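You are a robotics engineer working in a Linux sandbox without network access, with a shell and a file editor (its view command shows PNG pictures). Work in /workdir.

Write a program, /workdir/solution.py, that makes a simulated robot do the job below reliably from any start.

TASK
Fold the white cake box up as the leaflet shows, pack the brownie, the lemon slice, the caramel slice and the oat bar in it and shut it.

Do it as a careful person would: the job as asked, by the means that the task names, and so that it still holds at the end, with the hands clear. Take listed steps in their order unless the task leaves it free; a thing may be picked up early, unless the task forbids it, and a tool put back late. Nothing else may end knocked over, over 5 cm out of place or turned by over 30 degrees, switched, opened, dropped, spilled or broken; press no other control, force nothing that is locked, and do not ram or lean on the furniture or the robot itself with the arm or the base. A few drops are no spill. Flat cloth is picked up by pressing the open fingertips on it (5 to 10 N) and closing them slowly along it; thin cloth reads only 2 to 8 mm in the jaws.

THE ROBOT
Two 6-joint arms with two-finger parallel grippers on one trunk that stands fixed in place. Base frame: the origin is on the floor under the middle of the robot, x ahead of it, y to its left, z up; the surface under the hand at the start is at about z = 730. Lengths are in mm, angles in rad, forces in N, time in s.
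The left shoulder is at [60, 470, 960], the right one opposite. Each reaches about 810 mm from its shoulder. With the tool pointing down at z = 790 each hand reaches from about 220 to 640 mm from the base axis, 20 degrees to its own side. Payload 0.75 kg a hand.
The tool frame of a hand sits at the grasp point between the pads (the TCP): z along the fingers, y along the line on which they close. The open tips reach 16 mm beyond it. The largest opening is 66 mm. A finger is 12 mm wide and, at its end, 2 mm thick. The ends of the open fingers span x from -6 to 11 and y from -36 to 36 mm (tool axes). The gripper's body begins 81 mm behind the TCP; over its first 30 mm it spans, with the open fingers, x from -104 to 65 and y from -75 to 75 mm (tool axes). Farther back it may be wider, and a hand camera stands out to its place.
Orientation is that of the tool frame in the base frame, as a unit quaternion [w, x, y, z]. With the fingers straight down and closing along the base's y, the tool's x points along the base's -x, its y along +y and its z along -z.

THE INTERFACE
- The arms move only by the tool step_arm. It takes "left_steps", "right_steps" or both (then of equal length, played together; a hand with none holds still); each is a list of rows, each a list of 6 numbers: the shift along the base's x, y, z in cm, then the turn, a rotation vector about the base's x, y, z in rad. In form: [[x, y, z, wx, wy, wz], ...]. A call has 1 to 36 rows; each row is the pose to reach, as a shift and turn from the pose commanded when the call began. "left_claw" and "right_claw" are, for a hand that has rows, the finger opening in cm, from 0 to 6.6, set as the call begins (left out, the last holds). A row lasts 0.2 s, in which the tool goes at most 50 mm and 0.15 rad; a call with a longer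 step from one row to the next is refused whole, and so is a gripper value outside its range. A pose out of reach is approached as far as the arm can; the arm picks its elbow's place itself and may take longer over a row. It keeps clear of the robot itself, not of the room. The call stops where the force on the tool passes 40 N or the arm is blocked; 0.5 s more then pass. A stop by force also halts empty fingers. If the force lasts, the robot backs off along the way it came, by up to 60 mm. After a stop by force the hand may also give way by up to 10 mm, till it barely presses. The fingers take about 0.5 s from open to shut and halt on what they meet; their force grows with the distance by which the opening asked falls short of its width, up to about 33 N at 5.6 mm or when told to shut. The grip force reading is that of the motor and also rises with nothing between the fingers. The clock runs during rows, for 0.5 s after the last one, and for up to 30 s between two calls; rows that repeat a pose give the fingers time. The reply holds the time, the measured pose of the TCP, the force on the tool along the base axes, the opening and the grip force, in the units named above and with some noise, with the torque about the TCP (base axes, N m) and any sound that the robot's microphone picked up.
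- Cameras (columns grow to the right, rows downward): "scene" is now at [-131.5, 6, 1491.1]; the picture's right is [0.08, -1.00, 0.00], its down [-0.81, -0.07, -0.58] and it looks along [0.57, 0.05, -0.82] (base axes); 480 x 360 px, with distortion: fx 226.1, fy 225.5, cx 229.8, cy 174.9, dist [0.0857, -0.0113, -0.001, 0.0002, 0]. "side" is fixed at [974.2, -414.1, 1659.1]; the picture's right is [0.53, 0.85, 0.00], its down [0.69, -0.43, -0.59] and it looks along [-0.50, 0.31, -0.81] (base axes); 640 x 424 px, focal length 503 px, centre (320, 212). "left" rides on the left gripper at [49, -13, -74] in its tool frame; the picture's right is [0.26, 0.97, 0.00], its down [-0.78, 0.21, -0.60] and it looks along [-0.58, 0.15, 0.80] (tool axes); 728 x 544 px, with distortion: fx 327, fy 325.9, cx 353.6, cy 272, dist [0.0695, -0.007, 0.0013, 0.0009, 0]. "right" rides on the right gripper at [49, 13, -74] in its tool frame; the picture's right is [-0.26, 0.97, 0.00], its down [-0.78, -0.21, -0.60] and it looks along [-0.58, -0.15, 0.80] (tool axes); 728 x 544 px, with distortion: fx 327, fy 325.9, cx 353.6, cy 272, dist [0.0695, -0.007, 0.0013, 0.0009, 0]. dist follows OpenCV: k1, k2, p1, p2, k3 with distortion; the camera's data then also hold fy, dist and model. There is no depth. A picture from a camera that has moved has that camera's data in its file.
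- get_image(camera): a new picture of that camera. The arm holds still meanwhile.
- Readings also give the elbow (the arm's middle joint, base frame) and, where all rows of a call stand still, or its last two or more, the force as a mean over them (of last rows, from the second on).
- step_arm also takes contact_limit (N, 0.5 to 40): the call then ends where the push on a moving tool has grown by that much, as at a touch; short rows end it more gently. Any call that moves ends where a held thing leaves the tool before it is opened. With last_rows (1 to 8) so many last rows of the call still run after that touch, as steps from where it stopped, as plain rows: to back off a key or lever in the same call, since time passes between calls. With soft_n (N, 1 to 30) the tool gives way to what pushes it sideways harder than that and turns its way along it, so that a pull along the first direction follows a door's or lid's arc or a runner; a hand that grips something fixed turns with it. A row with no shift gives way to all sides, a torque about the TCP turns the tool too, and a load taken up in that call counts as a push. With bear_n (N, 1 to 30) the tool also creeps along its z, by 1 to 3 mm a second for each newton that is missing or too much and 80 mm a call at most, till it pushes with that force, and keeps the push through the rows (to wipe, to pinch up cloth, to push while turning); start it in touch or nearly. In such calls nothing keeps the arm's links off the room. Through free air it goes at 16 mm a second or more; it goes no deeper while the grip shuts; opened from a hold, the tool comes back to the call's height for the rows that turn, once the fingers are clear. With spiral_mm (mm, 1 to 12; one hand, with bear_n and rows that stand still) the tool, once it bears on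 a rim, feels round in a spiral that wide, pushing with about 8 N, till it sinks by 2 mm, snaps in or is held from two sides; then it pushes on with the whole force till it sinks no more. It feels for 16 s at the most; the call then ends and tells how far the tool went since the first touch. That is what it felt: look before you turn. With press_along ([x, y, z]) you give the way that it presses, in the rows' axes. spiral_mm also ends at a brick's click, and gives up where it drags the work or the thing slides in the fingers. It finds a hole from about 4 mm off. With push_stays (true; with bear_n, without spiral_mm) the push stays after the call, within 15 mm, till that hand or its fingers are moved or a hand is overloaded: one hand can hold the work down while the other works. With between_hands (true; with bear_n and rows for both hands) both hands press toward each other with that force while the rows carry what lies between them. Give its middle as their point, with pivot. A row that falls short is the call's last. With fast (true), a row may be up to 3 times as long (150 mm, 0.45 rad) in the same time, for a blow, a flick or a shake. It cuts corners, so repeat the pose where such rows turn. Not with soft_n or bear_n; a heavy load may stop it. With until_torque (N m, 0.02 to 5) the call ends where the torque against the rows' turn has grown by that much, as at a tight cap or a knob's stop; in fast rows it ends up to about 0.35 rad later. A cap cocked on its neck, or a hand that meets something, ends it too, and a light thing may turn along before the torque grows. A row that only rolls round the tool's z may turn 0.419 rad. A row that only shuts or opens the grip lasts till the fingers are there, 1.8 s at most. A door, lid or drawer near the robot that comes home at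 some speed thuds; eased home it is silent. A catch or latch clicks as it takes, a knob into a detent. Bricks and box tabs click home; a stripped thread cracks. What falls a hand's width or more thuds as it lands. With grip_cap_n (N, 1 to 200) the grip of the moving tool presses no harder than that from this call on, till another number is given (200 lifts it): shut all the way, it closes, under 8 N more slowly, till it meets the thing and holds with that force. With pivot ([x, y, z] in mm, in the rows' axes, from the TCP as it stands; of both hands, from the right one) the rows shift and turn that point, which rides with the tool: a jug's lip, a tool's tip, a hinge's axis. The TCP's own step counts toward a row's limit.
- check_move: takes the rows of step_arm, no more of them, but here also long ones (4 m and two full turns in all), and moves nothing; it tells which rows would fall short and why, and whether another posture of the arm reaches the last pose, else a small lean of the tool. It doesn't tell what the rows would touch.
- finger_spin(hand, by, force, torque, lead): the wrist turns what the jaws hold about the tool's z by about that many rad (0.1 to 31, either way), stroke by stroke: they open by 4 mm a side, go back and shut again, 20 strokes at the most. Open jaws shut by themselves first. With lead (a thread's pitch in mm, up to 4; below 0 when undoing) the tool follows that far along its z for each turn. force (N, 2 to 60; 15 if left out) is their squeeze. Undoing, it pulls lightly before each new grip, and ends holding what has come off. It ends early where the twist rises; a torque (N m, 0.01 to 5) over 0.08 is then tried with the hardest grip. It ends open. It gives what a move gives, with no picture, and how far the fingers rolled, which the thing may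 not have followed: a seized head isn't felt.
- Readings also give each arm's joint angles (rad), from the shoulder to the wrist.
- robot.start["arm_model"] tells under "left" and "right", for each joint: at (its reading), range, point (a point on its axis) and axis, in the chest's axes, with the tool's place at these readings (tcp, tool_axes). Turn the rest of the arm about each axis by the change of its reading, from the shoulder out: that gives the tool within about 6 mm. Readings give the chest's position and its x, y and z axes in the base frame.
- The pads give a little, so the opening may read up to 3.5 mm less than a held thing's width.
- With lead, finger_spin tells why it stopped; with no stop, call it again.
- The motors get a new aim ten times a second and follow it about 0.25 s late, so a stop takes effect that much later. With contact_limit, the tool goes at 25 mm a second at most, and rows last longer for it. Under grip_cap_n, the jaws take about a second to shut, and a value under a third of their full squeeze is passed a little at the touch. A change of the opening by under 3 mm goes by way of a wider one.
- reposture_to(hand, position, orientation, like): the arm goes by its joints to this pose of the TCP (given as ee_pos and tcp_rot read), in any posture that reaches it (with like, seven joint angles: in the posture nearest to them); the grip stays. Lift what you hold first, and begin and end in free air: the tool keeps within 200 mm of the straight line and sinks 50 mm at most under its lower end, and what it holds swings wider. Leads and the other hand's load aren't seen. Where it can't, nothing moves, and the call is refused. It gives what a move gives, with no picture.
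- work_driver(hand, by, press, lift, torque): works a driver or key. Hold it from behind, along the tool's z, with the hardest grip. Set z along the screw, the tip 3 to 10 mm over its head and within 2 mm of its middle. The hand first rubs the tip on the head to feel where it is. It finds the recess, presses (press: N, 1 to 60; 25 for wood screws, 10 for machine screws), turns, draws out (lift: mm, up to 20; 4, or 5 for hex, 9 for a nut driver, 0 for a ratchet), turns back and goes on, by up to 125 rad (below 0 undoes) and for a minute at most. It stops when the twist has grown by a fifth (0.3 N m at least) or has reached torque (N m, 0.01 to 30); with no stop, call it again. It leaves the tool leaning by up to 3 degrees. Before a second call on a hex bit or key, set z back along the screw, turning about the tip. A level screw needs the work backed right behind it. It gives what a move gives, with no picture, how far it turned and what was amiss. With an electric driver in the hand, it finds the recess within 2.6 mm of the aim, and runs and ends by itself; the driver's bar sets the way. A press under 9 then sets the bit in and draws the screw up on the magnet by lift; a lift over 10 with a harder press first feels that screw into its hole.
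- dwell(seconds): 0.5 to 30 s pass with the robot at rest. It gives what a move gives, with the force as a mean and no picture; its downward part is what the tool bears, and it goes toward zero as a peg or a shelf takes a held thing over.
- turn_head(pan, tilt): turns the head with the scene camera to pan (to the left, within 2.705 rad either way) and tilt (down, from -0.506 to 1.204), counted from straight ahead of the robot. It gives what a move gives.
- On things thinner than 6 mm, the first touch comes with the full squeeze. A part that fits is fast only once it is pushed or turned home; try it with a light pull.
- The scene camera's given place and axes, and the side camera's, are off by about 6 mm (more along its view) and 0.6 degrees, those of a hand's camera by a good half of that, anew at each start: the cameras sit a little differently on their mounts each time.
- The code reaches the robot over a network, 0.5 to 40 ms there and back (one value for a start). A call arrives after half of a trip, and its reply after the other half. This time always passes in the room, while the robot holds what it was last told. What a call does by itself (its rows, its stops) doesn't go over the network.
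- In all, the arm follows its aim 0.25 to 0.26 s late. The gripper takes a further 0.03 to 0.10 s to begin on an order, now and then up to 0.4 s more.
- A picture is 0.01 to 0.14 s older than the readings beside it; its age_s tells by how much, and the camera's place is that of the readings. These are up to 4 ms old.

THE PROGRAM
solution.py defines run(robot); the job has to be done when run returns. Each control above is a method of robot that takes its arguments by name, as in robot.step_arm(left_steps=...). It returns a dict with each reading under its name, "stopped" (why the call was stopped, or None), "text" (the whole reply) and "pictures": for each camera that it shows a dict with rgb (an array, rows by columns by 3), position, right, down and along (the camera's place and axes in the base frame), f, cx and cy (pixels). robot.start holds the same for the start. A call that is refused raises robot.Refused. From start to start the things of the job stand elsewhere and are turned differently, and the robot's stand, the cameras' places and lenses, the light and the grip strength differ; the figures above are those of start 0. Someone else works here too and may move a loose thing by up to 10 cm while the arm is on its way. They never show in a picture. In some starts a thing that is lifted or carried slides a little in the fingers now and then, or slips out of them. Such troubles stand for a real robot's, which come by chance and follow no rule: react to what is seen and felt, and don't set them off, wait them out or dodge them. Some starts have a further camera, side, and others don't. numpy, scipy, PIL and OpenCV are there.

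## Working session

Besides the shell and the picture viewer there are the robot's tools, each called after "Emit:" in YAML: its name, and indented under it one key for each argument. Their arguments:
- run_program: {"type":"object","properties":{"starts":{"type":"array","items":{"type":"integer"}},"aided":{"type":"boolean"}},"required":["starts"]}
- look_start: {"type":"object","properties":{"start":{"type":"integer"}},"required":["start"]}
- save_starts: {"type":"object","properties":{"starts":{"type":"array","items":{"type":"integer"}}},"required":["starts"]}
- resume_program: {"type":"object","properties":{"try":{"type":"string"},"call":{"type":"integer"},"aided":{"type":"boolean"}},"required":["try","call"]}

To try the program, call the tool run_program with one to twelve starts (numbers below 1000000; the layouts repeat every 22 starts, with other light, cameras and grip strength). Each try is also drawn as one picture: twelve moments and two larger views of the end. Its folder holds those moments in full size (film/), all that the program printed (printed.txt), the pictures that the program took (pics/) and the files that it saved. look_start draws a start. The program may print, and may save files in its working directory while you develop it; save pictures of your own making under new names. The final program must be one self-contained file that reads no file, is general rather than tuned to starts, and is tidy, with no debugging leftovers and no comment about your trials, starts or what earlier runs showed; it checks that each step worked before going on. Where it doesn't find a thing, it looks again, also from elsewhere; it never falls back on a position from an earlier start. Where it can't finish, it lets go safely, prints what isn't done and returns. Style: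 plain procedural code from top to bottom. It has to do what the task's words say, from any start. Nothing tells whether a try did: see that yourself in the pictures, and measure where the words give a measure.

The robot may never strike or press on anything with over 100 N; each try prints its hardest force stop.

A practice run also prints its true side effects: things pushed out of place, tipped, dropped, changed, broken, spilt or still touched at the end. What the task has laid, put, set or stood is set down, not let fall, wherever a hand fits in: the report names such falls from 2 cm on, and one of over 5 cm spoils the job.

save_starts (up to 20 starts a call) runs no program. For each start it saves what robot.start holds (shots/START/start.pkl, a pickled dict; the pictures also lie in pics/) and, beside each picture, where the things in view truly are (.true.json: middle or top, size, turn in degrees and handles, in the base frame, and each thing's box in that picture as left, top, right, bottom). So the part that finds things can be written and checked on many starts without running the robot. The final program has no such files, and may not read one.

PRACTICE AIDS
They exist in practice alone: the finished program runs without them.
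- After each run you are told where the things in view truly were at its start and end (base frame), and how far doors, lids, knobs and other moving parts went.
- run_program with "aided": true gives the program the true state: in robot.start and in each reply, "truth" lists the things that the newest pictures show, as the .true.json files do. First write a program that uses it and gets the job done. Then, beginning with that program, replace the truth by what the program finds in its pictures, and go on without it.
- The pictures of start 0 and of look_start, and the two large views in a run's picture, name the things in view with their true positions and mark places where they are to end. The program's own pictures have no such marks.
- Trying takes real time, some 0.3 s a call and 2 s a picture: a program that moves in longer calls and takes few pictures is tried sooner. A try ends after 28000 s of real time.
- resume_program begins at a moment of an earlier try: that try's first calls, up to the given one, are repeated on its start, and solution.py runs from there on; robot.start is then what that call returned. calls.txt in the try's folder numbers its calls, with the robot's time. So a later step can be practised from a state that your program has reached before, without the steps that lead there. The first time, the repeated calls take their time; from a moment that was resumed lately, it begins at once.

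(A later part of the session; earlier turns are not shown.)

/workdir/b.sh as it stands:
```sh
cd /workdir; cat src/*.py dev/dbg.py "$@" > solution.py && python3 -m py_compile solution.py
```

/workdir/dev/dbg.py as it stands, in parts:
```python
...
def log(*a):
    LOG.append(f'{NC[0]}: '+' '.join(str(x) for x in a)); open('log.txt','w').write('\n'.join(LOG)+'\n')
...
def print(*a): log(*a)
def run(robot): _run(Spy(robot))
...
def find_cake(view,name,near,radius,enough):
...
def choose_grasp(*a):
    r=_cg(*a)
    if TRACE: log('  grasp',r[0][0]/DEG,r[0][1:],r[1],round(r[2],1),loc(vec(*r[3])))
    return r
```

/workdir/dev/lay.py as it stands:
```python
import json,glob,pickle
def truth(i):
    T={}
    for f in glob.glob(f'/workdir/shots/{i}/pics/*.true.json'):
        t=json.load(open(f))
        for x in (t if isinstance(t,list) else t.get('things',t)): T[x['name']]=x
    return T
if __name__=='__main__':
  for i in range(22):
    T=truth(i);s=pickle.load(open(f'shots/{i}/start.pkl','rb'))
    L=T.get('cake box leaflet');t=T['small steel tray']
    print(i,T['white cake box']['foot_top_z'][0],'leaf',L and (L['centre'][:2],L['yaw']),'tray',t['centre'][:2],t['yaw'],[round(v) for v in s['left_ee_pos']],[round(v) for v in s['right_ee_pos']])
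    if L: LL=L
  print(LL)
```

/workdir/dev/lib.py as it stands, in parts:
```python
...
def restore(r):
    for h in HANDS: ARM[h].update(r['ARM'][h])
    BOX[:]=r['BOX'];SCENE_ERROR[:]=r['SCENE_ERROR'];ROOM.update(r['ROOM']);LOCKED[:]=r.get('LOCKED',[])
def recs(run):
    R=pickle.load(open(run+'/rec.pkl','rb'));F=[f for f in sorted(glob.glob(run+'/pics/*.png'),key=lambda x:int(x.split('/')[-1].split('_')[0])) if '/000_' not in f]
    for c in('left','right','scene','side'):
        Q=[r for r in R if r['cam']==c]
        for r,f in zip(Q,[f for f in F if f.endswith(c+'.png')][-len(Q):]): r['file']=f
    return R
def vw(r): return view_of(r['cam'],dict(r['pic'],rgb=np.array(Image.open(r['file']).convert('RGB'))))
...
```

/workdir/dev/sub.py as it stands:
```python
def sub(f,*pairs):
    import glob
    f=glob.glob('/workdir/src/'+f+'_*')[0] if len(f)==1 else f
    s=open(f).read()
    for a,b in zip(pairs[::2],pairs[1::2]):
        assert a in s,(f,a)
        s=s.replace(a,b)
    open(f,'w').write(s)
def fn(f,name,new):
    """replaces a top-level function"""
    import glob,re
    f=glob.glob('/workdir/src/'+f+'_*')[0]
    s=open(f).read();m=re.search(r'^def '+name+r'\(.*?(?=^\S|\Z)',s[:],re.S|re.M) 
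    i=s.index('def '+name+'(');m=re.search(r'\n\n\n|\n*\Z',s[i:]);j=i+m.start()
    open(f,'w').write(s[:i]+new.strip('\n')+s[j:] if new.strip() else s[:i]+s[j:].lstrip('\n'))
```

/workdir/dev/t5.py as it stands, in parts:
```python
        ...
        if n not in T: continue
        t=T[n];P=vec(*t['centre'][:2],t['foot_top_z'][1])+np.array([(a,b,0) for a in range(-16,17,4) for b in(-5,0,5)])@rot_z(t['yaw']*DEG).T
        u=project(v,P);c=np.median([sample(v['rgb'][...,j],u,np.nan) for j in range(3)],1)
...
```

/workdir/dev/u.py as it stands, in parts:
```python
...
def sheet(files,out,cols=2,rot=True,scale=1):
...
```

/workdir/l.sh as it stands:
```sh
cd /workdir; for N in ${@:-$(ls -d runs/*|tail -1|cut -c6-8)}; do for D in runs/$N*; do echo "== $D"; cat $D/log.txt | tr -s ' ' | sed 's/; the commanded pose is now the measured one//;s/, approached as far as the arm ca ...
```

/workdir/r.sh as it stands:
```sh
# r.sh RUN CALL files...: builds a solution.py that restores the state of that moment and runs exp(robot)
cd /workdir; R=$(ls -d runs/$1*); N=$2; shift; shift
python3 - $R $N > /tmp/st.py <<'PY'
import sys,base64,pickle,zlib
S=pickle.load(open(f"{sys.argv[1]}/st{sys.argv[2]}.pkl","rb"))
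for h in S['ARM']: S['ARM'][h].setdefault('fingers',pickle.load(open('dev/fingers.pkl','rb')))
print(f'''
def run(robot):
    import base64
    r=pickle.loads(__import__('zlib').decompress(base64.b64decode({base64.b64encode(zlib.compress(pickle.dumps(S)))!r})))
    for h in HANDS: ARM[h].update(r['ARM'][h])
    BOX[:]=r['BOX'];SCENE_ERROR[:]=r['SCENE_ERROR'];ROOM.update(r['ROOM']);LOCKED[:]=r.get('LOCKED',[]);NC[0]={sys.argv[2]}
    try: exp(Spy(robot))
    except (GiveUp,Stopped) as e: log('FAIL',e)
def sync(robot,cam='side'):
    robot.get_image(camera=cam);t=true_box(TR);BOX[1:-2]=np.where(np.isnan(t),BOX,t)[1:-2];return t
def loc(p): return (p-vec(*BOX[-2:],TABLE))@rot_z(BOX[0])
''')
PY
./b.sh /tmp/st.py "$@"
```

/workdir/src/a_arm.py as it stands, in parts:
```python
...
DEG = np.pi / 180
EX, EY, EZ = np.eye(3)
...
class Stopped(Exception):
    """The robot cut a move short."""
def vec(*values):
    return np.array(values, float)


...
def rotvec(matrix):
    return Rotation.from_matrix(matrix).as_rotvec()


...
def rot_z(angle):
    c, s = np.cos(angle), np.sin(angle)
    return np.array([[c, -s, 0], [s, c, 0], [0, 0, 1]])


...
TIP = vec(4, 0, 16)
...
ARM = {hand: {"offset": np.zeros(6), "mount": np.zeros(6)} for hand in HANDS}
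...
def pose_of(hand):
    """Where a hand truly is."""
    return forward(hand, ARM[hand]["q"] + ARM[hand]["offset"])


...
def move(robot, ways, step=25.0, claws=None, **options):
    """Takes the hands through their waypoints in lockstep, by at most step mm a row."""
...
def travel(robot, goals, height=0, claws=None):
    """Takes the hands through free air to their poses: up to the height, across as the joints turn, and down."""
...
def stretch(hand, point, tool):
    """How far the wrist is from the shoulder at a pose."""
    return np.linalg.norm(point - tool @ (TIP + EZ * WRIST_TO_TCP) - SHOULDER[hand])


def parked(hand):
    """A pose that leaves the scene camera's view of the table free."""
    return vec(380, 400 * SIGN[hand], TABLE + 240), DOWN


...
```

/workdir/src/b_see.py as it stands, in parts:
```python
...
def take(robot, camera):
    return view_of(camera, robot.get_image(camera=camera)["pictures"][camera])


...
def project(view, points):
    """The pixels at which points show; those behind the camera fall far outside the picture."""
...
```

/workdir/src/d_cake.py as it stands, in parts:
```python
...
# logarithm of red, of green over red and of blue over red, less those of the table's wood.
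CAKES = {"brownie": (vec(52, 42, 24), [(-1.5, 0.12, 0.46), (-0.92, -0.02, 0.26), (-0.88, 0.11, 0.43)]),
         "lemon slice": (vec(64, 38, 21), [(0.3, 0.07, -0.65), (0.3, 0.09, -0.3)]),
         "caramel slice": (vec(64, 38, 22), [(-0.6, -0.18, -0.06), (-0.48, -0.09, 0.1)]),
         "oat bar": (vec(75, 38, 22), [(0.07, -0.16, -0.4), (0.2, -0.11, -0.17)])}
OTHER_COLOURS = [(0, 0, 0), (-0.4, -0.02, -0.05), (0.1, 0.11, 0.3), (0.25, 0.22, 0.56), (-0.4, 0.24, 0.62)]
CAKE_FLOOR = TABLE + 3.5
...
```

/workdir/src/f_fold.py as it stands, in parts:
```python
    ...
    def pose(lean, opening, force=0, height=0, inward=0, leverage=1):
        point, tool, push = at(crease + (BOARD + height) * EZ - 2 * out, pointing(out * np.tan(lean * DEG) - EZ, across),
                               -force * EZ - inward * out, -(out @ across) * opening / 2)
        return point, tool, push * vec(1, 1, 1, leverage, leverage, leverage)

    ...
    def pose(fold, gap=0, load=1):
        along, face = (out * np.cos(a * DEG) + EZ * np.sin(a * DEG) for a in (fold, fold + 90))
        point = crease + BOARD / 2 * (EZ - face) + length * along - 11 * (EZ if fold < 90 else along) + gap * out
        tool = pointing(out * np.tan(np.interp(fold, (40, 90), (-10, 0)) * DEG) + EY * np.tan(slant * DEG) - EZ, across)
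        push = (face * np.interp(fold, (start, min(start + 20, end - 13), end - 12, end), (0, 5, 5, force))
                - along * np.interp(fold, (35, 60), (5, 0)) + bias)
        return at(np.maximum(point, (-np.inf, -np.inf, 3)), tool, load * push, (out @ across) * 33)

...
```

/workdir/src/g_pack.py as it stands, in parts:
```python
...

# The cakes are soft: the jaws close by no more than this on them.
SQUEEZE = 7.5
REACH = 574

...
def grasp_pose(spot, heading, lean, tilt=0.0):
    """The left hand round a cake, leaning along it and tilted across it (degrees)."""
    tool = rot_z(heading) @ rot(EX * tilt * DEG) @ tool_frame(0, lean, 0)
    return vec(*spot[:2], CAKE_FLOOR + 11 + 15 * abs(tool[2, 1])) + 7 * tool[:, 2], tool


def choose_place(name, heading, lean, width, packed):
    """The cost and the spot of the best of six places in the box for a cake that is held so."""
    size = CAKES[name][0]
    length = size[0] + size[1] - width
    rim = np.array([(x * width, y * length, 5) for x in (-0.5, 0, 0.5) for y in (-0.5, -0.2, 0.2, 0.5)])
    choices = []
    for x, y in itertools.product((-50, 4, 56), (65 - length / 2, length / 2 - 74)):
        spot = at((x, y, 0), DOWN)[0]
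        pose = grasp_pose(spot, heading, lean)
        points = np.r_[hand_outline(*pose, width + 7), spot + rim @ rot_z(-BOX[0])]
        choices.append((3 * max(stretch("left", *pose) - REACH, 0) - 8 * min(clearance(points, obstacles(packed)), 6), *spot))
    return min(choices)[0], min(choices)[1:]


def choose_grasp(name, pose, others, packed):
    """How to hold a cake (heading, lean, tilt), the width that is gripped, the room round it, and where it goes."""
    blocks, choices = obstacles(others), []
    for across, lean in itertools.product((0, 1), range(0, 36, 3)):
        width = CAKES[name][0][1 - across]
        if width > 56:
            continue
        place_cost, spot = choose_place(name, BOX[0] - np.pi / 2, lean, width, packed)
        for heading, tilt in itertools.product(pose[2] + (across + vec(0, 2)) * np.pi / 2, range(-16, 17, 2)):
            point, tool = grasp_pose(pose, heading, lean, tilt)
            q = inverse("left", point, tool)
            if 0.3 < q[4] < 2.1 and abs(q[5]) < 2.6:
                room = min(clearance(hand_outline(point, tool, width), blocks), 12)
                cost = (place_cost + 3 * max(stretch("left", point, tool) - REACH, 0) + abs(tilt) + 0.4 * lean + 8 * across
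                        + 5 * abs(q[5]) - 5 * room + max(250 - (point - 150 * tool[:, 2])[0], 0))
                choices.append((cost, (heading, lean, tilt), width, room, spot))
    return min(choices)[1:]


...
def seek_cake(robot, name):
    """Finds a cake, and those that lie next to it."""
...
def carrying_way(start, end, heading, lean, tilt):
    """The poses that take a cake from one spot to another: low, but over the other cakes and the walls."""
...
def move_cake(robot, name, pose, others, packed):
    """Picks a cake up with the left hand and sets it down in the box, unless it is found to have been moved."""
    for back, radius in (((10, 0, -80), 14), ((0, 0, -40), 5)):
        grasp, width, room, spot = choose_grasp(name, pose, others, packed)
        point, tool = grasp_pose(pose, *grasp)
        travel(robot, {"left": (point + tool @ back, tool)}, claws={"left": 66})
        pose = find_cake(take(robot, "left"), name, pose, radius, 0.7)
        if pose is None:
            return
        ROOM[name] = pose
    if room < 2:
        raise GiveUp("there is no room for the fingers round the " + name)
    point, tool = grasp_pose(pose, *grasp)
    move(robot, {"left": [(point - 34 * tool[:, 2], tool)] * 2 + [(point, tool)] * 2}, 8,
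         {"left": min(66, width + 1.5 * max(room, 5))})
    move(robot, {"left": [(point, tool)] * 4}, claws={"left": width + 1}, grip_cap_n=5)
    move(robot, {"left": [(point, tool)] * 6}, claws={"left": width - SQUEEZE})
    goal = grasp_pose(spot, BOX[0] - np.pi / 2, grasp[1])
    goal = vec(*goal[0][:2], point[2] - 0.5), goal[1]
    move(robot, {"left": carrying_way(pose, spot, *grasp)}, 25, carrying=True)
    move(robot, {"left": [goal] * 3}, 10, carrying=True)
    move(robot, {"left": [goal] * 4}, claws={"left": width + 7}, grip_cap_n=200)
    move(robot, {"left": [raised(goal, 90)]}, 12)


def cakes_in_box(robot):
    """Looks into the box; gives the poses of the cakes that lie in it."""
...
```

```bash
cd /workdir && cat >> dev/lib.py <<'E'

def cakebox(im,v,name,pose,col,foot=CAKE_FLOOR):
    s=CAKES[name][0];P=np.array([(1,1),(-1,1),(-1,-1),(1,-1)])*s[:2]/2
    for z in(0,s[2]): cv2.polylines(im,[np.int32(project(v,np.c_[P,[z]*4]@rot_z(-pose[2])+vec(*pose[:2],foot)))],True,col,1)
def bright(v): return np.clip(v['rgb']*235/np.percentile(v['rgb'],99.5),0,255).astype(np.uint8).copy()
E
python3 - <<'E'
import sys;sys.path.insert(0,'dev')
from lib import *
R=recs('runs/095_start223');ims=[]
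for r in R:
  if 329<r['n']<376 and 'brownie' in r['truth'] :
    restore(r);v=vw(r);t=r['truth']['brownie'];im=bright(v);p=find_cake(v,'brownie',vec(*t['centre']),20,.3);print(r['n'],t['centre'],t['yaw'],t['tilt'],p,pose_of('left')[0],stretch('left',*pose_of('left')))
    cakebox(im,v,'brownie',vec(*t['centre'][:2],t['yaw']*DEG),(0,255,0))
    if p is not None: cakebox(im,v,'brownie',p,(255,0,0))
    ims.append(im[::-1,::-1].copy())
print(ARM['left']['offset']/DEG)
sheet(ims[:9],'/tmp/s.png',3,scale=.6)
E
sed -n 331,362p runs/095_start223/calls.txt | tr '\n' ';'
```

```text
331 [730.0, 280.0, 746.0] 89.0 0 [725. 277.  -0.] [569.3 322.2 859.8] 546.2238300231905
333 [730.0, 280.0, 746.0] 89.0 0 [730.7 276.3   1.6] [676.8 292.4 802.2] 519.584729104234
335 [730.0, 280.0, 746.0] 89.0 0 [731.6 275.4   1.6] [712.6 285.  775. ] 554.7419800357757
349 [713.0, 256.0, 746.0] 88.0 0 None [356.7  -3.  860. ] 545.3770969371569
351 [713.0, 256.0, 746.0] 88.0 0 [715.3 252.7   1.5] [571.1 323.8 859.7] 548.8021200023038
353 [713.0, 256.0, 746.0] 88.0 0 [714.  254.6   1.5] [667.2 256.7 799.8] 534.5280154022545
355 [713.0, 256.0, 746.0] 88.0 0 [714.6 245.7   1.5] [694.7 246.4 771.4] 563.7050531613908
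373 [380.0, -92.0, 745.0] 1.0 0 [380.3 -86.6   1.6] [354.4  -1.6 858.7] 543.5738512775415
375 [380.0, -92.0, 745.0] 1.0 0 None [565.2 309.7 859.1] 546.6957776832221
[-0.6 -0.1  0.1  0.3 -2.  -0.1]
331 928.6 s get_image;332 932.6 s step_arm;333 932.6 s get_image;334 935.3 s step_arm;335 935.3 s get_image;336 937.6 s step_arm;337 938.9 s step_arm;338 940.9 s step_arm;339 942.4 s step_arm;340 944.4 s step_arm;341 945.9 s step_arm;342 950.0 s step_arm;343 950.9 s step_arm;344 951.8 s step_arm;345 952.8 s step_arm;346 953.5 s reposture_to;347 954.3 s reposture_to;348 959.4 s step_arm;349 959.4 s get_image;350 964.6 s step_arm;351 964.6 s get_image;352 968.5 s step_arm;353 968.5 s get_image;354 971.0 s step_arm;355 971.0 s get_image;356 973.4 s step_arm;357 975.2 s step_arm;358 977.3 s step_arm;359 978.0 s step_arm;360 985.0 s step_arm;361 987.3 s step_arm;362 988.6 s step_arm;
```

View /tmp/s.png

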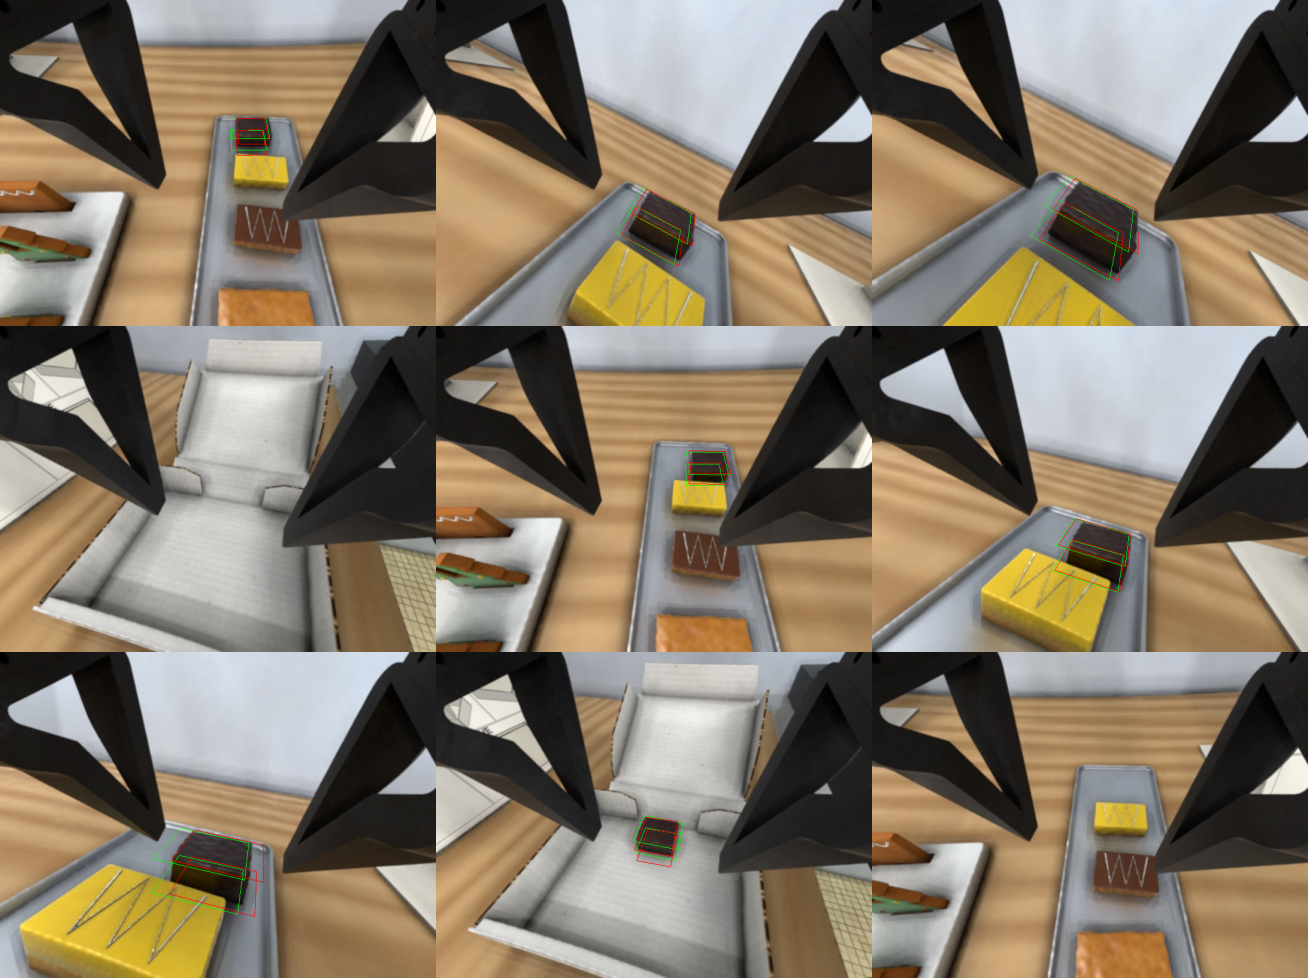

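```bash
cd /workdir && cat >> dev/lib.py <<'E'
def topview(v,t,z,S=4):
    g=np.dstack(np.meshgrid(np.arange(-45,45,1/S),-np.arange(-40,40,1/S),0))@rot_z(-t['yaw']*DEG)+vec(*t['centre'][:2],z)
    px=np.float32(project(v,g));im=cv2.remap(np.uint8(np.clip(255*(v['rgb']/np.percentile(v['rgb'],99))**.6,0,255)),px[...,0],px[...,1],cv2.INTER_LINEAR)
    a,b=t['size'][:2];cv2.rectangle(im,(int((45-a/2)*S),int((40-b/2)*S)),(int((45+a/2)*S),int((40+b/2)*S)),(0,255,0),1);return im
E
python3 - <<'E'
import sys;sys.path.insert(0,'dev')
from lib import *
ims=[]
for run,ns in(('095_start223',(333,335,353,373)),('095_start222',(420,422,424,433)),('092_start123',(349,351)),('089_start123',(339,520))):
 for r in recs('runs/'+run):
  if r['n'] in ns:
    restore(r);v=vw(r);t=r['truth']['brownie'];im=topview(v,t,t['foot_top_z'][1],3);cv2.putText(im,f"{run[-3:]} {r['n']}",(4,14),0,.5,(255,255,0));ims.append(im);print(t['size'],t['foot_top_z'],end='')
Image.fromarray(np.vstack([np.hstack(ims[i:i+4]) for i in(0,4,8)])).save('/tmp/s.png')
E
```

```text
[52.0, 42.0, 24.0] [734.0, 758.0][52.0, 42.0, 24.0] [734.0, 758.0][52.0, 42.0, 24.0] [734.0, 758.0][52.0, 42.0, 24.0] [733.0, 757.0][52.0, 42.0, 24.0] [734.0, 758.0][52.0, 42.0, 24.0] [734.0, 758.0][52.0, 42.0, 24.0] [734.0, 758.0][52.0, 42.0, 24.0] [733.0, 757.0][52.0, 42.0, 24.0] [734.0, 758.0][52.0, 42.0, 24.0] [734.0, 758.0][52.0, 42.0, 24.0] [734.0, 758.0][52.0, 42.0, 24.0] [734.0, 758.0]
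```

View /tmp/s.png

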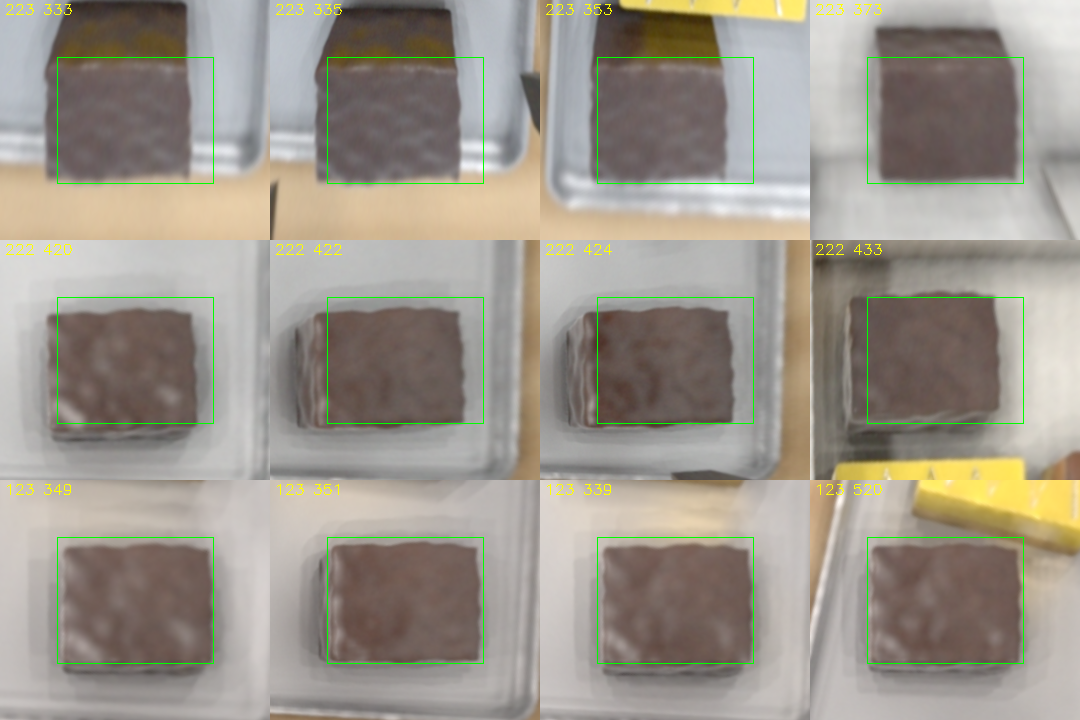

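```bash
cd /workdir && cat > dev/x6.py <<'E'
def exp(robot):
    for name in CAKES:
        pose,others=seek_cake(robot,name);pose[2]=TR[name]['yaw']*DEG
        grasp,width,room,spot=choose_grasp(name,pose,others,{});p,tool=grasp_pose(pose,*grasp)
        travel(robot, {"left": (p + tool @ (0,0,-50), tool)}, claws={"left": 66})
        pose=find_cake(take(robot,'left'),name,pose,14,.5);p,tool=grasp_pose(pose,*grasp)
        move(robot,{'left':[(p,tool)]*2},8,{'left':width+12})
        o=[]
        for w in width-np.r_[0,2,3,4,5,6,7,8,9,10,11,12,13,14,16]:
            move(robot,{'left':[(p,tool)]*6},claws={'left':w},grip_cap_n=200);o.append(f"{w:.0f}:{ARM['left']['width']:.1f}/{ARM['left']['grip']:.1f}")
        log(name,grasp,width,*o[:8]);log(*o[8:])
        move(robot,{'left':[(p,tool)]*4+[(p+60*EZ,tool)]},claws={'left':60})
    travel(robot,{'left':parked('left')})
E
sed -i 's/runs\/$1\*)/runs\/$1*|head -1)/' r.sh; ./r.sh 095_start223 331 dev/x6.py
python3 - <<'E'
import sys;sys.path.insert(0,'dev')
from lib import *
ims=[]
for r in recs('runs/093_start123'):
  for n,ns in(('oat bar',(345,347,349,358)),('caramel slice',(360,362,364,373)),('lemon slice',(375,377,379,388))):
   if r['n'] in ns:
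    restore(r);v=vw(r);t=r['truth'][n];im=topview(v,t,t['foot_top_z'][1],3);cv2.putText(im,f"{r['n']}",(4,14),0,.5,(255,255,0));ims.append(im)
Image.fromarray(np.vstack([np.hstack(ims[i:i+4]) for i in(0,4,8)])).save('/tmp/s.png')
E
```

```text
(no output)
```

View /tmp/s.png

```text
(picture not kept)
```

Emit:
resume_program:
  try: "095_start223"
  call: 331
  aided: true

```text
start 223: the program ran to its end; ended at 1104 s after 100 calls; force stops 0; side effects: brownie broken; lemon slice broken; caramel slice broken; picture: runs/096_start223/film.png
truly, at the start (base frame, mm): white cake box middle [353.0, -83.0, 731.0], turned 158.0 degrees; brownie middle [730.0, 280.0, 746.0], turned 89.0 degrees; white cake box inside top [353.0, -84.0, 733.0], turned 158.0 degrees; lemon slice middle [657.0, 278.0, 744.0], turned 84.0 degrees; caramel slice middle [585.0, 281.0, 745.0], turned 82.0 degrees; oat bar middle [514.0, 293.0, 745.0], turned 88.0 degrees; white cake box front wall middle [394.0, 22.0, 731.0], turned to -0.0 degrees (shut 90.0, open 0.0); white cake box wall top middle [405.0, 49.0, 731.0], turned to -0.0 degrees (shut 90.0, open 0.0); white cake box inner wall middle [415.0, 75.0, 731.0], turned to -0.0 degrees (shut 90.0, open 0.0); white cake box right front ear middle [276.0, 68.0, 731.0], turned to -0.0 degrees (shut 90.0, open 0.0); white cake box right side middle [235.0, -36.0, 731.0], turned to 0.0 degrees (shut 90.0, open 0.0); white cake box left front ear middle [513.0, -25.0, 731.0], turned to -0.0 degrees (shut 90.0, open 0.0); chimney biscuit middle [468.0, 478.0, 766.0], turned -90.0 degrees; white cake box left side middle [471.0, -130.0, 731.0], turned to 0.0 degrees (shut 90.0, open 0.0); white cake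 box back wall middle [312.0, -187.0, 731.0], turned to -0.0 degrees (shut 90.0, open 0.0); forked tree biscuit middle [516.0, 478.0, 776.0], turned -90.0 degrees
truly, at the end (base frame, mm): white cake box middle [376.0, -37.0, 731.0], turned -180.0 degrees; brownie middle [736.0, 279.0, 746.0], turned 90.0 degrees; white cake box inside top [376.0, -38.0, 733.0], turned -180.0 degrees; lemon slice middle [662.0, 274.0, 744.0], turned 85.0 degrees; caramel slice middle [588.0, 280.0, 745.0], turned 83.0 degrees; oat bar middle [518.0, 293.0, 745.0], turned 89.0 degrees; white cake box lid flap middle [378.0, -307.0, 862.0], turned to 59.2 degrees (shut 90.0, open 0.0); chimney biscuit middle [468.0, 478.0, 766.0], turned -90.0 degrees; white cake box lid middle [377.0, -237.0, 800.0], turned to -1.5 degrees (shut 90.0, open 0.0); white cake box left lid wing middle [474.0, -229.0, 819.0], turned to 90.4 degrees (shut 90.0, open 0.0); white cake box right lid wing middle [281.0, -231.0, 819.0], turned to 90.6 degrees (shut 90.0, open 0.0); forked tree biscuit middle [516.0, 478.0, 776.0], turned -90.0 degrees; fence biscuit middle [468.0, 563.0, 760.0], turned -90.0 degrees; forked tree biscuit middle [564.0, 478.0, 776.0], turned -90.0 degrees; snowman biscuit middle [516.0, 563.0, 775.0], turned -90.0 degrees; pointed tree biscuit middle [564.0, 563.0, 781.0], turned -90.0 degrees
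truly, parts that move: white cake box front wall turns from 90 (shut) to 0 (open) degrees: -0 at the start, -0.1 to 90.6 on the way, 89.4 at the end; white cake box wall top turns from 90 (shut) to 0 (open) degrees: -0 at the start, -0.3 to 89.8 on the way, 88.7 at the end; white cake box inner wall turns from 90 (shut) to 0 (open) degrees: -0 at the start, -0 to 131.9 on the way, 90.5 at the end; white cake box right front ear turns from 90 (shut) to 0 (open) degrees: -0 at the start, -27.2 to 148.4 on the way, 89.6 at the end; white cake box right side turns from 90 (shut) to 0 (open) degrees: 0 at the start, 0 to 147.5 on the way, 89.2 at the end; white cake box left front ear turns from 90 (shut) to 0 (open) degrees: -0 at the start, -28.6 to 146.2 on the way, 89.6 at the end; white cake box left side turns from 90 (shut) to 0 (open) degrees: 0 at the start, 0 to 148.5 on the way, 89.2 at the end; white cake box back wall turns from 90 (shut) to 0 (open) degrees: -0 at the start, -1.1 to 32 on the way, 32 at the end
```

```bash
cd /workdir; ./l.sh | grep -v 'cake err'
```

```text
== runs/096_start223
337: STOP stopped in row 5 (left hand): the held thing left the tool
339: STOP stopped in row 4 (left hand): the held thing left the tool
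341: STOP stopped in row 3 (left hand): the held thing left the tool
343: STOP stopped in row 3 (left hand): the held thing left the tool
355: brownie (np.float64(6.265732014659643), 33, -16) 52.0 52:51.7/1.1 50:50.6/1.6 49:49.7/2.4 48:49.1/3.1 47:47.4/3.9 46:47.5/3.0 45:46.4/4.3 44:45.6/4.9
355: 43:44.7/5.0 42:43.7/6.2 41:42.4/6.6 40:41.7/6.2 39:40.8/6.9 38:39.8/6.9 36:38.1/7.3
362: STOP stopped in row 6 (left hand): the held thing left the tool
364: STOP stopped in row 6 (left hand): the held thing left the tool
366: STOP stopped in row 5 (left hand): the held thing left the tool
368: STOP stopped in row 4 (left hand): the held thing left the tool
370: STOP stopped in row 3 (left hand): the held thing left the tool
372: STOP stopped in row 4 (left hand): the held thing left the tool
374: STOP stopped in row 5 (left hand): the held thing left the tool
383: lemon slice (np.float64(4.60766922526503), 6, 16) 38.0 38:38.5/1.0 36:36.2/2.0 35:35.8/1.8 34:34.5/0.7 33:33.6/2.8 32:32.7/2.6 31:32.1/3.0 30:30.9/3.5
383: 29:30.0/4.6 28:29.7/5.4 27:28.8/6.8 26:28.6/8.2 25:26.9/8.8 24:26.3/8.0 22:25.3/10.7
391: STOP stopped in row 4 (left hand): the held thing left the tool
396: STOP stopped in row 5 (left hand): the held thing left the tool
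398: STOP stopped in row 3 (left hand): the held thing left the tool
400: STOP stopped in row 5 (left hand): the held thing left the tool
408: caramel slice (np.float64(4.572762640225143), 0, 0) 38.0 38:38.3/0.8 36:36.3/0.9 35:35.4/1.0 34:34.3/1.3 33:31.2/17.1 32:33.0/2.4 31:31.4/2.6 30:31.1/3.5
408: 29:30.1/3.7 28:29.6/5.3 27:28.9/6.0 26:28.3/7.7 25:27.8/10.0 24:27.3/9.9 22:24.7/10.7
429: oat bar (np.float64(4.6774823953448035), 0, 0) 38.0 38:38.1/0.4 36:36.3/3.5 35:36.3/3.8 34:36.0/7.6 33:35.5/9.1 32:35.3/12.6 31:35.3/12.6 30:35.1/13.8
429: 29:34.3/20.9 28:34.3/21.2 27:34.3/21.4 26:34.3/21.3 25:34.3/20.8 24:34.3/21.8 22:34.3/21.1
```

```bash
cd /workdir && cat > dev/x6.py <<'E'
def exp(robot):
    TRACE.append('left');_p=play
    def p(*a,**k):
        try: _p(*a,**k)
        finally: take(robot,'left');log(TR['brownie']['centre'],TR['brownie']['tilt']) if 'brownie' in TR else 0
    pose,others=seek_cake(robot,'brownie')
    globals()['play']=p
    move_cake(robot,'brownie',pose,others,{})
E
./r.sh 095_start223 331 dev/x6.py
```

```text
(no output)
```

Emit:
resume_program:
  try: "095_start223"
  call: 331
  aided: true

```text
start 223: the program ran to its end; ended at 956 s after 22 calls; force stops 0; side effects: none; picture: runs/097_start223/film.png
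truly, at the start (base frame, mm): white cake box middle [353.0, -83.0, 731.0], turned 158.0 degrees; brownie middle [730.0, 280.0, 746.0], turned 89.0 degrees; white cake box inside top [353.0, -84.0, 733.0], turned 158.0 degrees; lemon slice middle [657.0, 278.0, 744.0], turned 84.0 degrees; caramel slice middle [585.0, 281.0, 745.0], turned 82.0 degrees; oat bar middle [514.0, 293.0, 745.0], turned 88.0 degrees; white cake box front wall middle [394.0, 22.0, 731.0], turned to -0.0 degrees (shut 90.0, open 0.0); white cake box wall top middle [405.0, 49.0, 731.0], turned to -0.0 degrees (shut 90.0, open 0.0); white cake box inner wall middle [415.0, 75.0, 731.0], turned to -0.0 degrees (shut 90.0, open 0.0); white cake box right front ear middle [276.0, 68.0, 731.0], turned to -0.0 degrees (shut 90.0, open 0.0); white cake box right side middle [235.0, -36.0, 731.0], turned to 0.0 degrees (shut 90.0, open 0.0); white cake box left front ear middle [513.0, -25.0, 731.0], turned to -0.0 degrees (shut 90.0, open 0.0); chimney biscuit middle [468.0, 478.0, 766.0], turned -90.0 degrees; white cake box left side middle [471.0, -130.0, 731.0], turned to 0.0 degrees (shut 90.0, open 0.0); white cake box back wall middle [312.0, -187.0, 731.0], turned to -0.0 degrees (shut 90.0, open 0.0); forked tree biscuit middle [516.0, 478.0, 776.0], turned -90.0 degrees
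truly, at the end (base frame, mm): white cake box middle [376.0, -37.0, 731.0], turned -180.0 degrees; brownie middle [738.0, 279.0, 746.0], turned 94.0 degrees; white cake box inside top [376.0, -38.0, 733.0], turned -180.0 degrees; lemon slice middle [657.0, 278.0, 744.0], turned 84.0 degrees; caramel slice middle [585.0, 281.0, 745.0], turned 82.0 degrees; oat bar middle [514.0, 293.0, 745.0], turned 88.0 degrees; white cake box back wall middle [377.0, -145.0, 745.0], turned to 32.0 degrees (shut 90.0, open 0.0); white cake box left back ear middle [450.0, -120.0, 757.0], turned to 87.8 degrees (shut 90.0, open 0.0); white cake box right back ear middle [303.0, -121.0, 757.0], turned to 89.5 degrees (shut 90.0, open 0.0); white cake box left side middle [478.0, -36.0, 757.0], turned to 89.2 degrees (shut 90.0, open 0.0); white cake box wall top middle [375.0, 47.0, 783.0], turned to 88.7 degrees (shut 90.0, open 0.0); white cake box right side middle [274.0, -38.0, 757.0], turned to 89.2 degrees (shut 90.0, open 0.0); white cake box inner wall middle [375.0, 43.0, 758.0], turned to 90.5 degrees (shut 90.0, open 0.0); white cake box front wall middle [375.0, 50.0, 757.0], turned to 89.4 degrees (shut 90.0, open 0.0); white cake box lid flap middle [378.0, -307.0, 862.0], turned to 59.2 degrees (shut 90.0, open 0.0); white cake box lid middle [377.0, -237.0, 800.0], turned to -1.5 degrees (shut 90.0, open 0.0)
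truly, parts that move: white cake box front wall turns from 90 (shut) to 0 (open) degrees: -0 at the start, -0 to 89.4 on the way, 89.4 at the end; white cake box wall top turns from 90 (shut) to 0 (open) degrees: -0 at the start, -0 to 88.7 on the way, 88.7 at the end; white cake box inner wall turns from 90 (shut) to 0 (open) degrees: -0 at the start, -0 to 90.5 on the way, 90.5 at the end; white cake box right front ear turns from 90 (shut) to 0 (open) degrees: -0 at the start, -0 to -0 on the way, -0 at the end; white cake box right side turns from 90 (shut) to 0 (open) degrees: 0 at the start, 0 to 89.2 on the way, 89.2 at the end; white cake box left front ear turns from 90 (shut) to 0 (open) degrees: -0 at the start, -0 to -0 on the way, -0 at the end; white cake box left side turns from 90 (shut) to 0 (open) degrees: 0 at the start, 0 to 89.2 on the way, 89.2 at the end; white cake box back wall turns from 90 (shut) to 0 (open) degrees: -0 at the start, -0 to 32 on the way, 32 at the end
```

```bash
cd /workdir; ./l.sh; python3 - <<'E'
import sys;sys.path.insert(0,'dev')
from lib import *
sheet([r['file'] for r in recs('runs/097_start223')][5:11],'/tmp/s.png',3,scale=.6)
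E
```

```text
== runs/097_start223
332: l [568.7 321.8 129.5] w65.5 g0.1 F[-10.6 2.6 0.4]
333: cake err brownie [ -5. -2.7 -89.8] 110
333: grasp -0.8000000000000002 (33, -16) 42.0 12 [ 4. -48. 0.]
334: l [676.9 294.2 72.4] w65.5 g0.1 F[ 2.1 -0.7 3.4]
335: [730.0, 280.0, 746.0] 0
336: cake err brownie [ -6.3 -3.7 -87. ] 14
336: grasp 2.0 (33, -14) 42.0 12 [ 4. -48. 0.]
337: l [705. 283.5 44.6] w65.5 g0.1 F[-11.6 3.3 3. ]
338: [730.0, 280.0, 746.0] 0
339: cake err brownie [ -5.7 -3.7 -87.6] 5
340: l [731.8 274.6 20.1] w59.9 g0.3 F[-13.9 5.2 5.4]
341: [739.0, 277.0, 744.0] 0
342: l [732.2 273. 19.8] w51.8 g4.2 F[-3. 1. 5.5]
343: [739.0, 279.0, 744.0] 0
344: l [731.8 273.4 19.9] w51.5 g3.6 F[ 1.8 -0.4 6.2]
345: [739.0, 279.0, 744.0] 0
346: l [379.2 -89.2 67.5] w34.2 g0.0 F[-6.9 8.8 1.3]
347: [738.0, 279.0, 746.0] 0
348: l [380.3 -90.4 12.2] w34.2 g0.0 F[-6.3 7.8 3.2]
349: [738.0, 279.0, 746.0] 0
350: l [380.1 -90.9 12.5] w49.1 g0.0 F[ 3.3 -4.8 -0.1]
351: [738.0, 279.0, 746.0] 0
352: l [381.2 -89.8 90.8] w49.1 g0.1 F[ 2. -2.1 -4. ]
353: [738.0, 279.0, 746.0] 0
```

View /tmp/s.png

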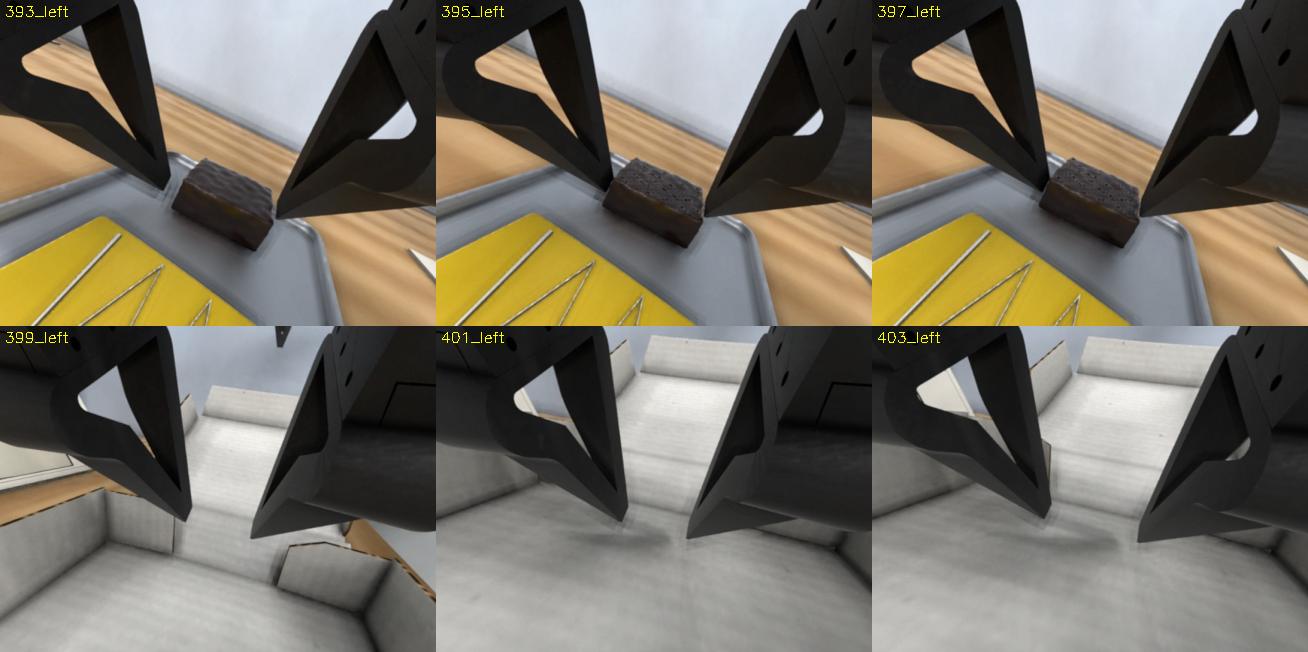

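```bash
cd /workdir && python3 - <<'E'
import sys;sys.path.insert(0,'dev')
from sub import *
sub('d','vec(52, 42, 24)','vec(49, 39, 23)','vec(75, 38, 22)','vec(73.5, 37, 22)')
sub('g','''# The cakes are soft: the jaws close by no more than this on them.
SQUEEZE = 7.5
REACH = 574''','''# The cakes are soft: the jaws close by no more than this on them.
SQUEEZE = 7.0
REACH = 584''','''+ abs(tilt) + 0.4 * lean + 8 * across
                        + 5 * abs(q[5])''','''+ (abs(tilt) + 6) * (1 + 2 * across)
                        + 0.4 * lean + 5 * abs(q[5])''','width), blocks), 12)','width), blocks), 20)','- 5 * room +','- 5 * min(room, 12) +',
'claws={"left": width + 1}','claws={"left": width + 4}',
'''    move(robot, {"left": carrying_way(pose, spot, *grasp)}, 25, carrying=True)
    move(robot, {"left": [goal] * 3}, 10, carrying=True)
''','''    way = carrying_way(pose, spot, *grasp)
    for stage, step in ((way[:1], 10), (way[1:], 25), ([goal] * 3, 10)):
        move(robot, {"left": stage}, step, carrying=True)
        if ARM["left"]["grip"] < 1:
            raise Stopped("the " + name + " is not in the fingers")
''','width + 7','width + 8')
E
cat > dev/x6.py <<'E'
def exp(robot):
    TRACE.append('left')
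    pose,others=seek_cake(robot,'brownie')
    p0,R0=ARM['left']['command']
    for x in range(720,765,5):
        p,R=grasp_pose((x,280),0,33);t=robot.check_move(left_steps=[np.r_[(p-R@TIP-p0+R0@TIP)/10,rotvec(R@R0.T)].tolist()])['text'];log(x,round(stretch('left',p,R)),t[:110].replace('\n',' '))
    move_cake(robot,'brownie',pose,others,{})
    log(cakes_in_box(robot))
E
./r.sh 095_start223 331 dev/x6.py
```

```text
(no output)
```

Emit:
resume_program:
  try: "095_start223"
  call: 331
  aided: true

```text
start 223: the program ran to its end; ended at 940 s after 16 calls; force stops 0; side effects: none; picture: runs/098_start223/film.png
truly, at the start (base frame, mm): white cake box middle [353.0, -83.0, 731.0], turned 158.0 degrees; brownie middle [730.0, 280.0, 746.0], turned 89.0 degrees; white cake box inside top [353.0, -84.0, 733.0], turned 158.0 degrees; lemon slice middle [657.0, 278.0, 744.0], turned 84.0 degrees; caramel slice middle [585.0, 281.0, 745.0], turned 82.0 degrees; oat bar middle [514.0, 293.0, 745.0], turned 88.0 degrees; white cake box front wall middle [394.0, 22.0, 731.0], turned to -0.0 degrees (shut 90.0, open 0.0); white cake box wall top middle [405.0, 49.0, 731.0], turned to -0.0 degrees (shut 90.0, open 0.0); white cake box inner wall middle [415.0, 75.0, 731.0], turned to -0.0 degrees (shut 90.0, open 0.0); white cake box right front ear middle [276.0, 68.0, 731.0], turned to -0.0 degrees (shut 90.0, open 0.0); white cake box right side middle [235.0, -36.0, 731.0], turned to 0.0 degrees (shut 90.0, open 0.0); white cake box left front ear middle [513.0, -25.0, 731.0], turned to -0.0 degrees (shut 90.0, open 0.0); chimney biscuit middle [468.0, 478.0, 766.0], turned -90.0 degrees; white cake box left side middle [471.0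, -130.0, 731.0], turned to 0.0 degrees (shut 90.0, open 0.0); white cake box back wall middle [312.0, -187.0, 731.0], turned to -0.0 degrees (shut 90.0, open 0.0); forked tree biscuit middle [516.0, 478.0, 776.0], turned -90.0 degrees
truly, at the end (base frame, mm): white cake box middle [376.0, -37.0, 731.0], turned -180.0 degrees; brownie middle [730.0, 280.0, 746.0], turned 89.0 degrees; white cake box inside top [376.0, -38.0, 733.0], turned -180.0 degrees; lemon slice middle [657.0, 278.0, 744.0], turned 84.0 degrees; caramel slice middle [585.0, 281.0, 745.0], turned 82.0 degrees; oat bar middle [514.0, 293.0, 745.0], turned 88.0 degrees; small steel tray middle [622.0, 283.0, 735.0], turned 86.0 degrees; white cake box lid flap middle [378.0, -307.0, 862.0], turned to 59.2 degrees (shut 90.0, open 0.0); white cake box lid middle [377.0, -237.0, 800.0], turned to -1.5 degrees (shut 90.0, open 0.0); forked tree biscuit middle [564.0, 478.0, 776.0], turned -90.0 degrees; white cake box left lid wing middle [474.0, -229.0, 819.0], turned to 90.4 degrees (shut 90.0, open 0.0); white cake box right lid wing middle [281.0, -231.0, 819.0], turned to 90.6 degrees (shut 90.0, open 0.0); forked tree biscuit middle [516.0, 478.0, 776.0], turned -90.0 degrees; ridge biscuit middle [612.0, 563.0, 766.0], turned -90.0 degrees; chimney biscuit middle [468.0, 478.0, 766.0], turned -90.0 degrees; pointed tree biscuit middle [564.0, 563.0, 781.0], turned -90.0 degrees
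truly, parts that move: white cake box front wall turns from 90 (shut) to 0 (open) degrees: -0 at the start, -0 to -0 on the way, -0 at the end; white cake box wall top turns from 90 (shut) to 0 (open) degrees: -0 at the start, -0 to -0 on the way, -0 at the end; white cake box inner wall turns from 90 (shut) to 0 (open) degrees: -0 at the start, -0 to -0 on the way, -0 at the end; white cake box right front ear turns from 90 (shut) to 0 (open) degrees: -0 at the start, -0 to -0 on the way, -0 at the end; white cake box right side turns from 90 (shut) to 0 (open) degrees: 0 at the start, 0 to 0 on the way, 0 at the end; white cake box left front ear turns from 90 (shut) to 0 (open) degrees: -0 at the start, -0 to -0 on the way, -0 at the end; white cake box left side turns from 90 (shut) to 0 (open) degrees: 0 at the start, 0 to 0 on the way, 0 at the end; white cake box back wall turns from 90 (shut) to 0 (open) degrees: -0 at the start, -0 to -0 on the way, -0 at the end
```

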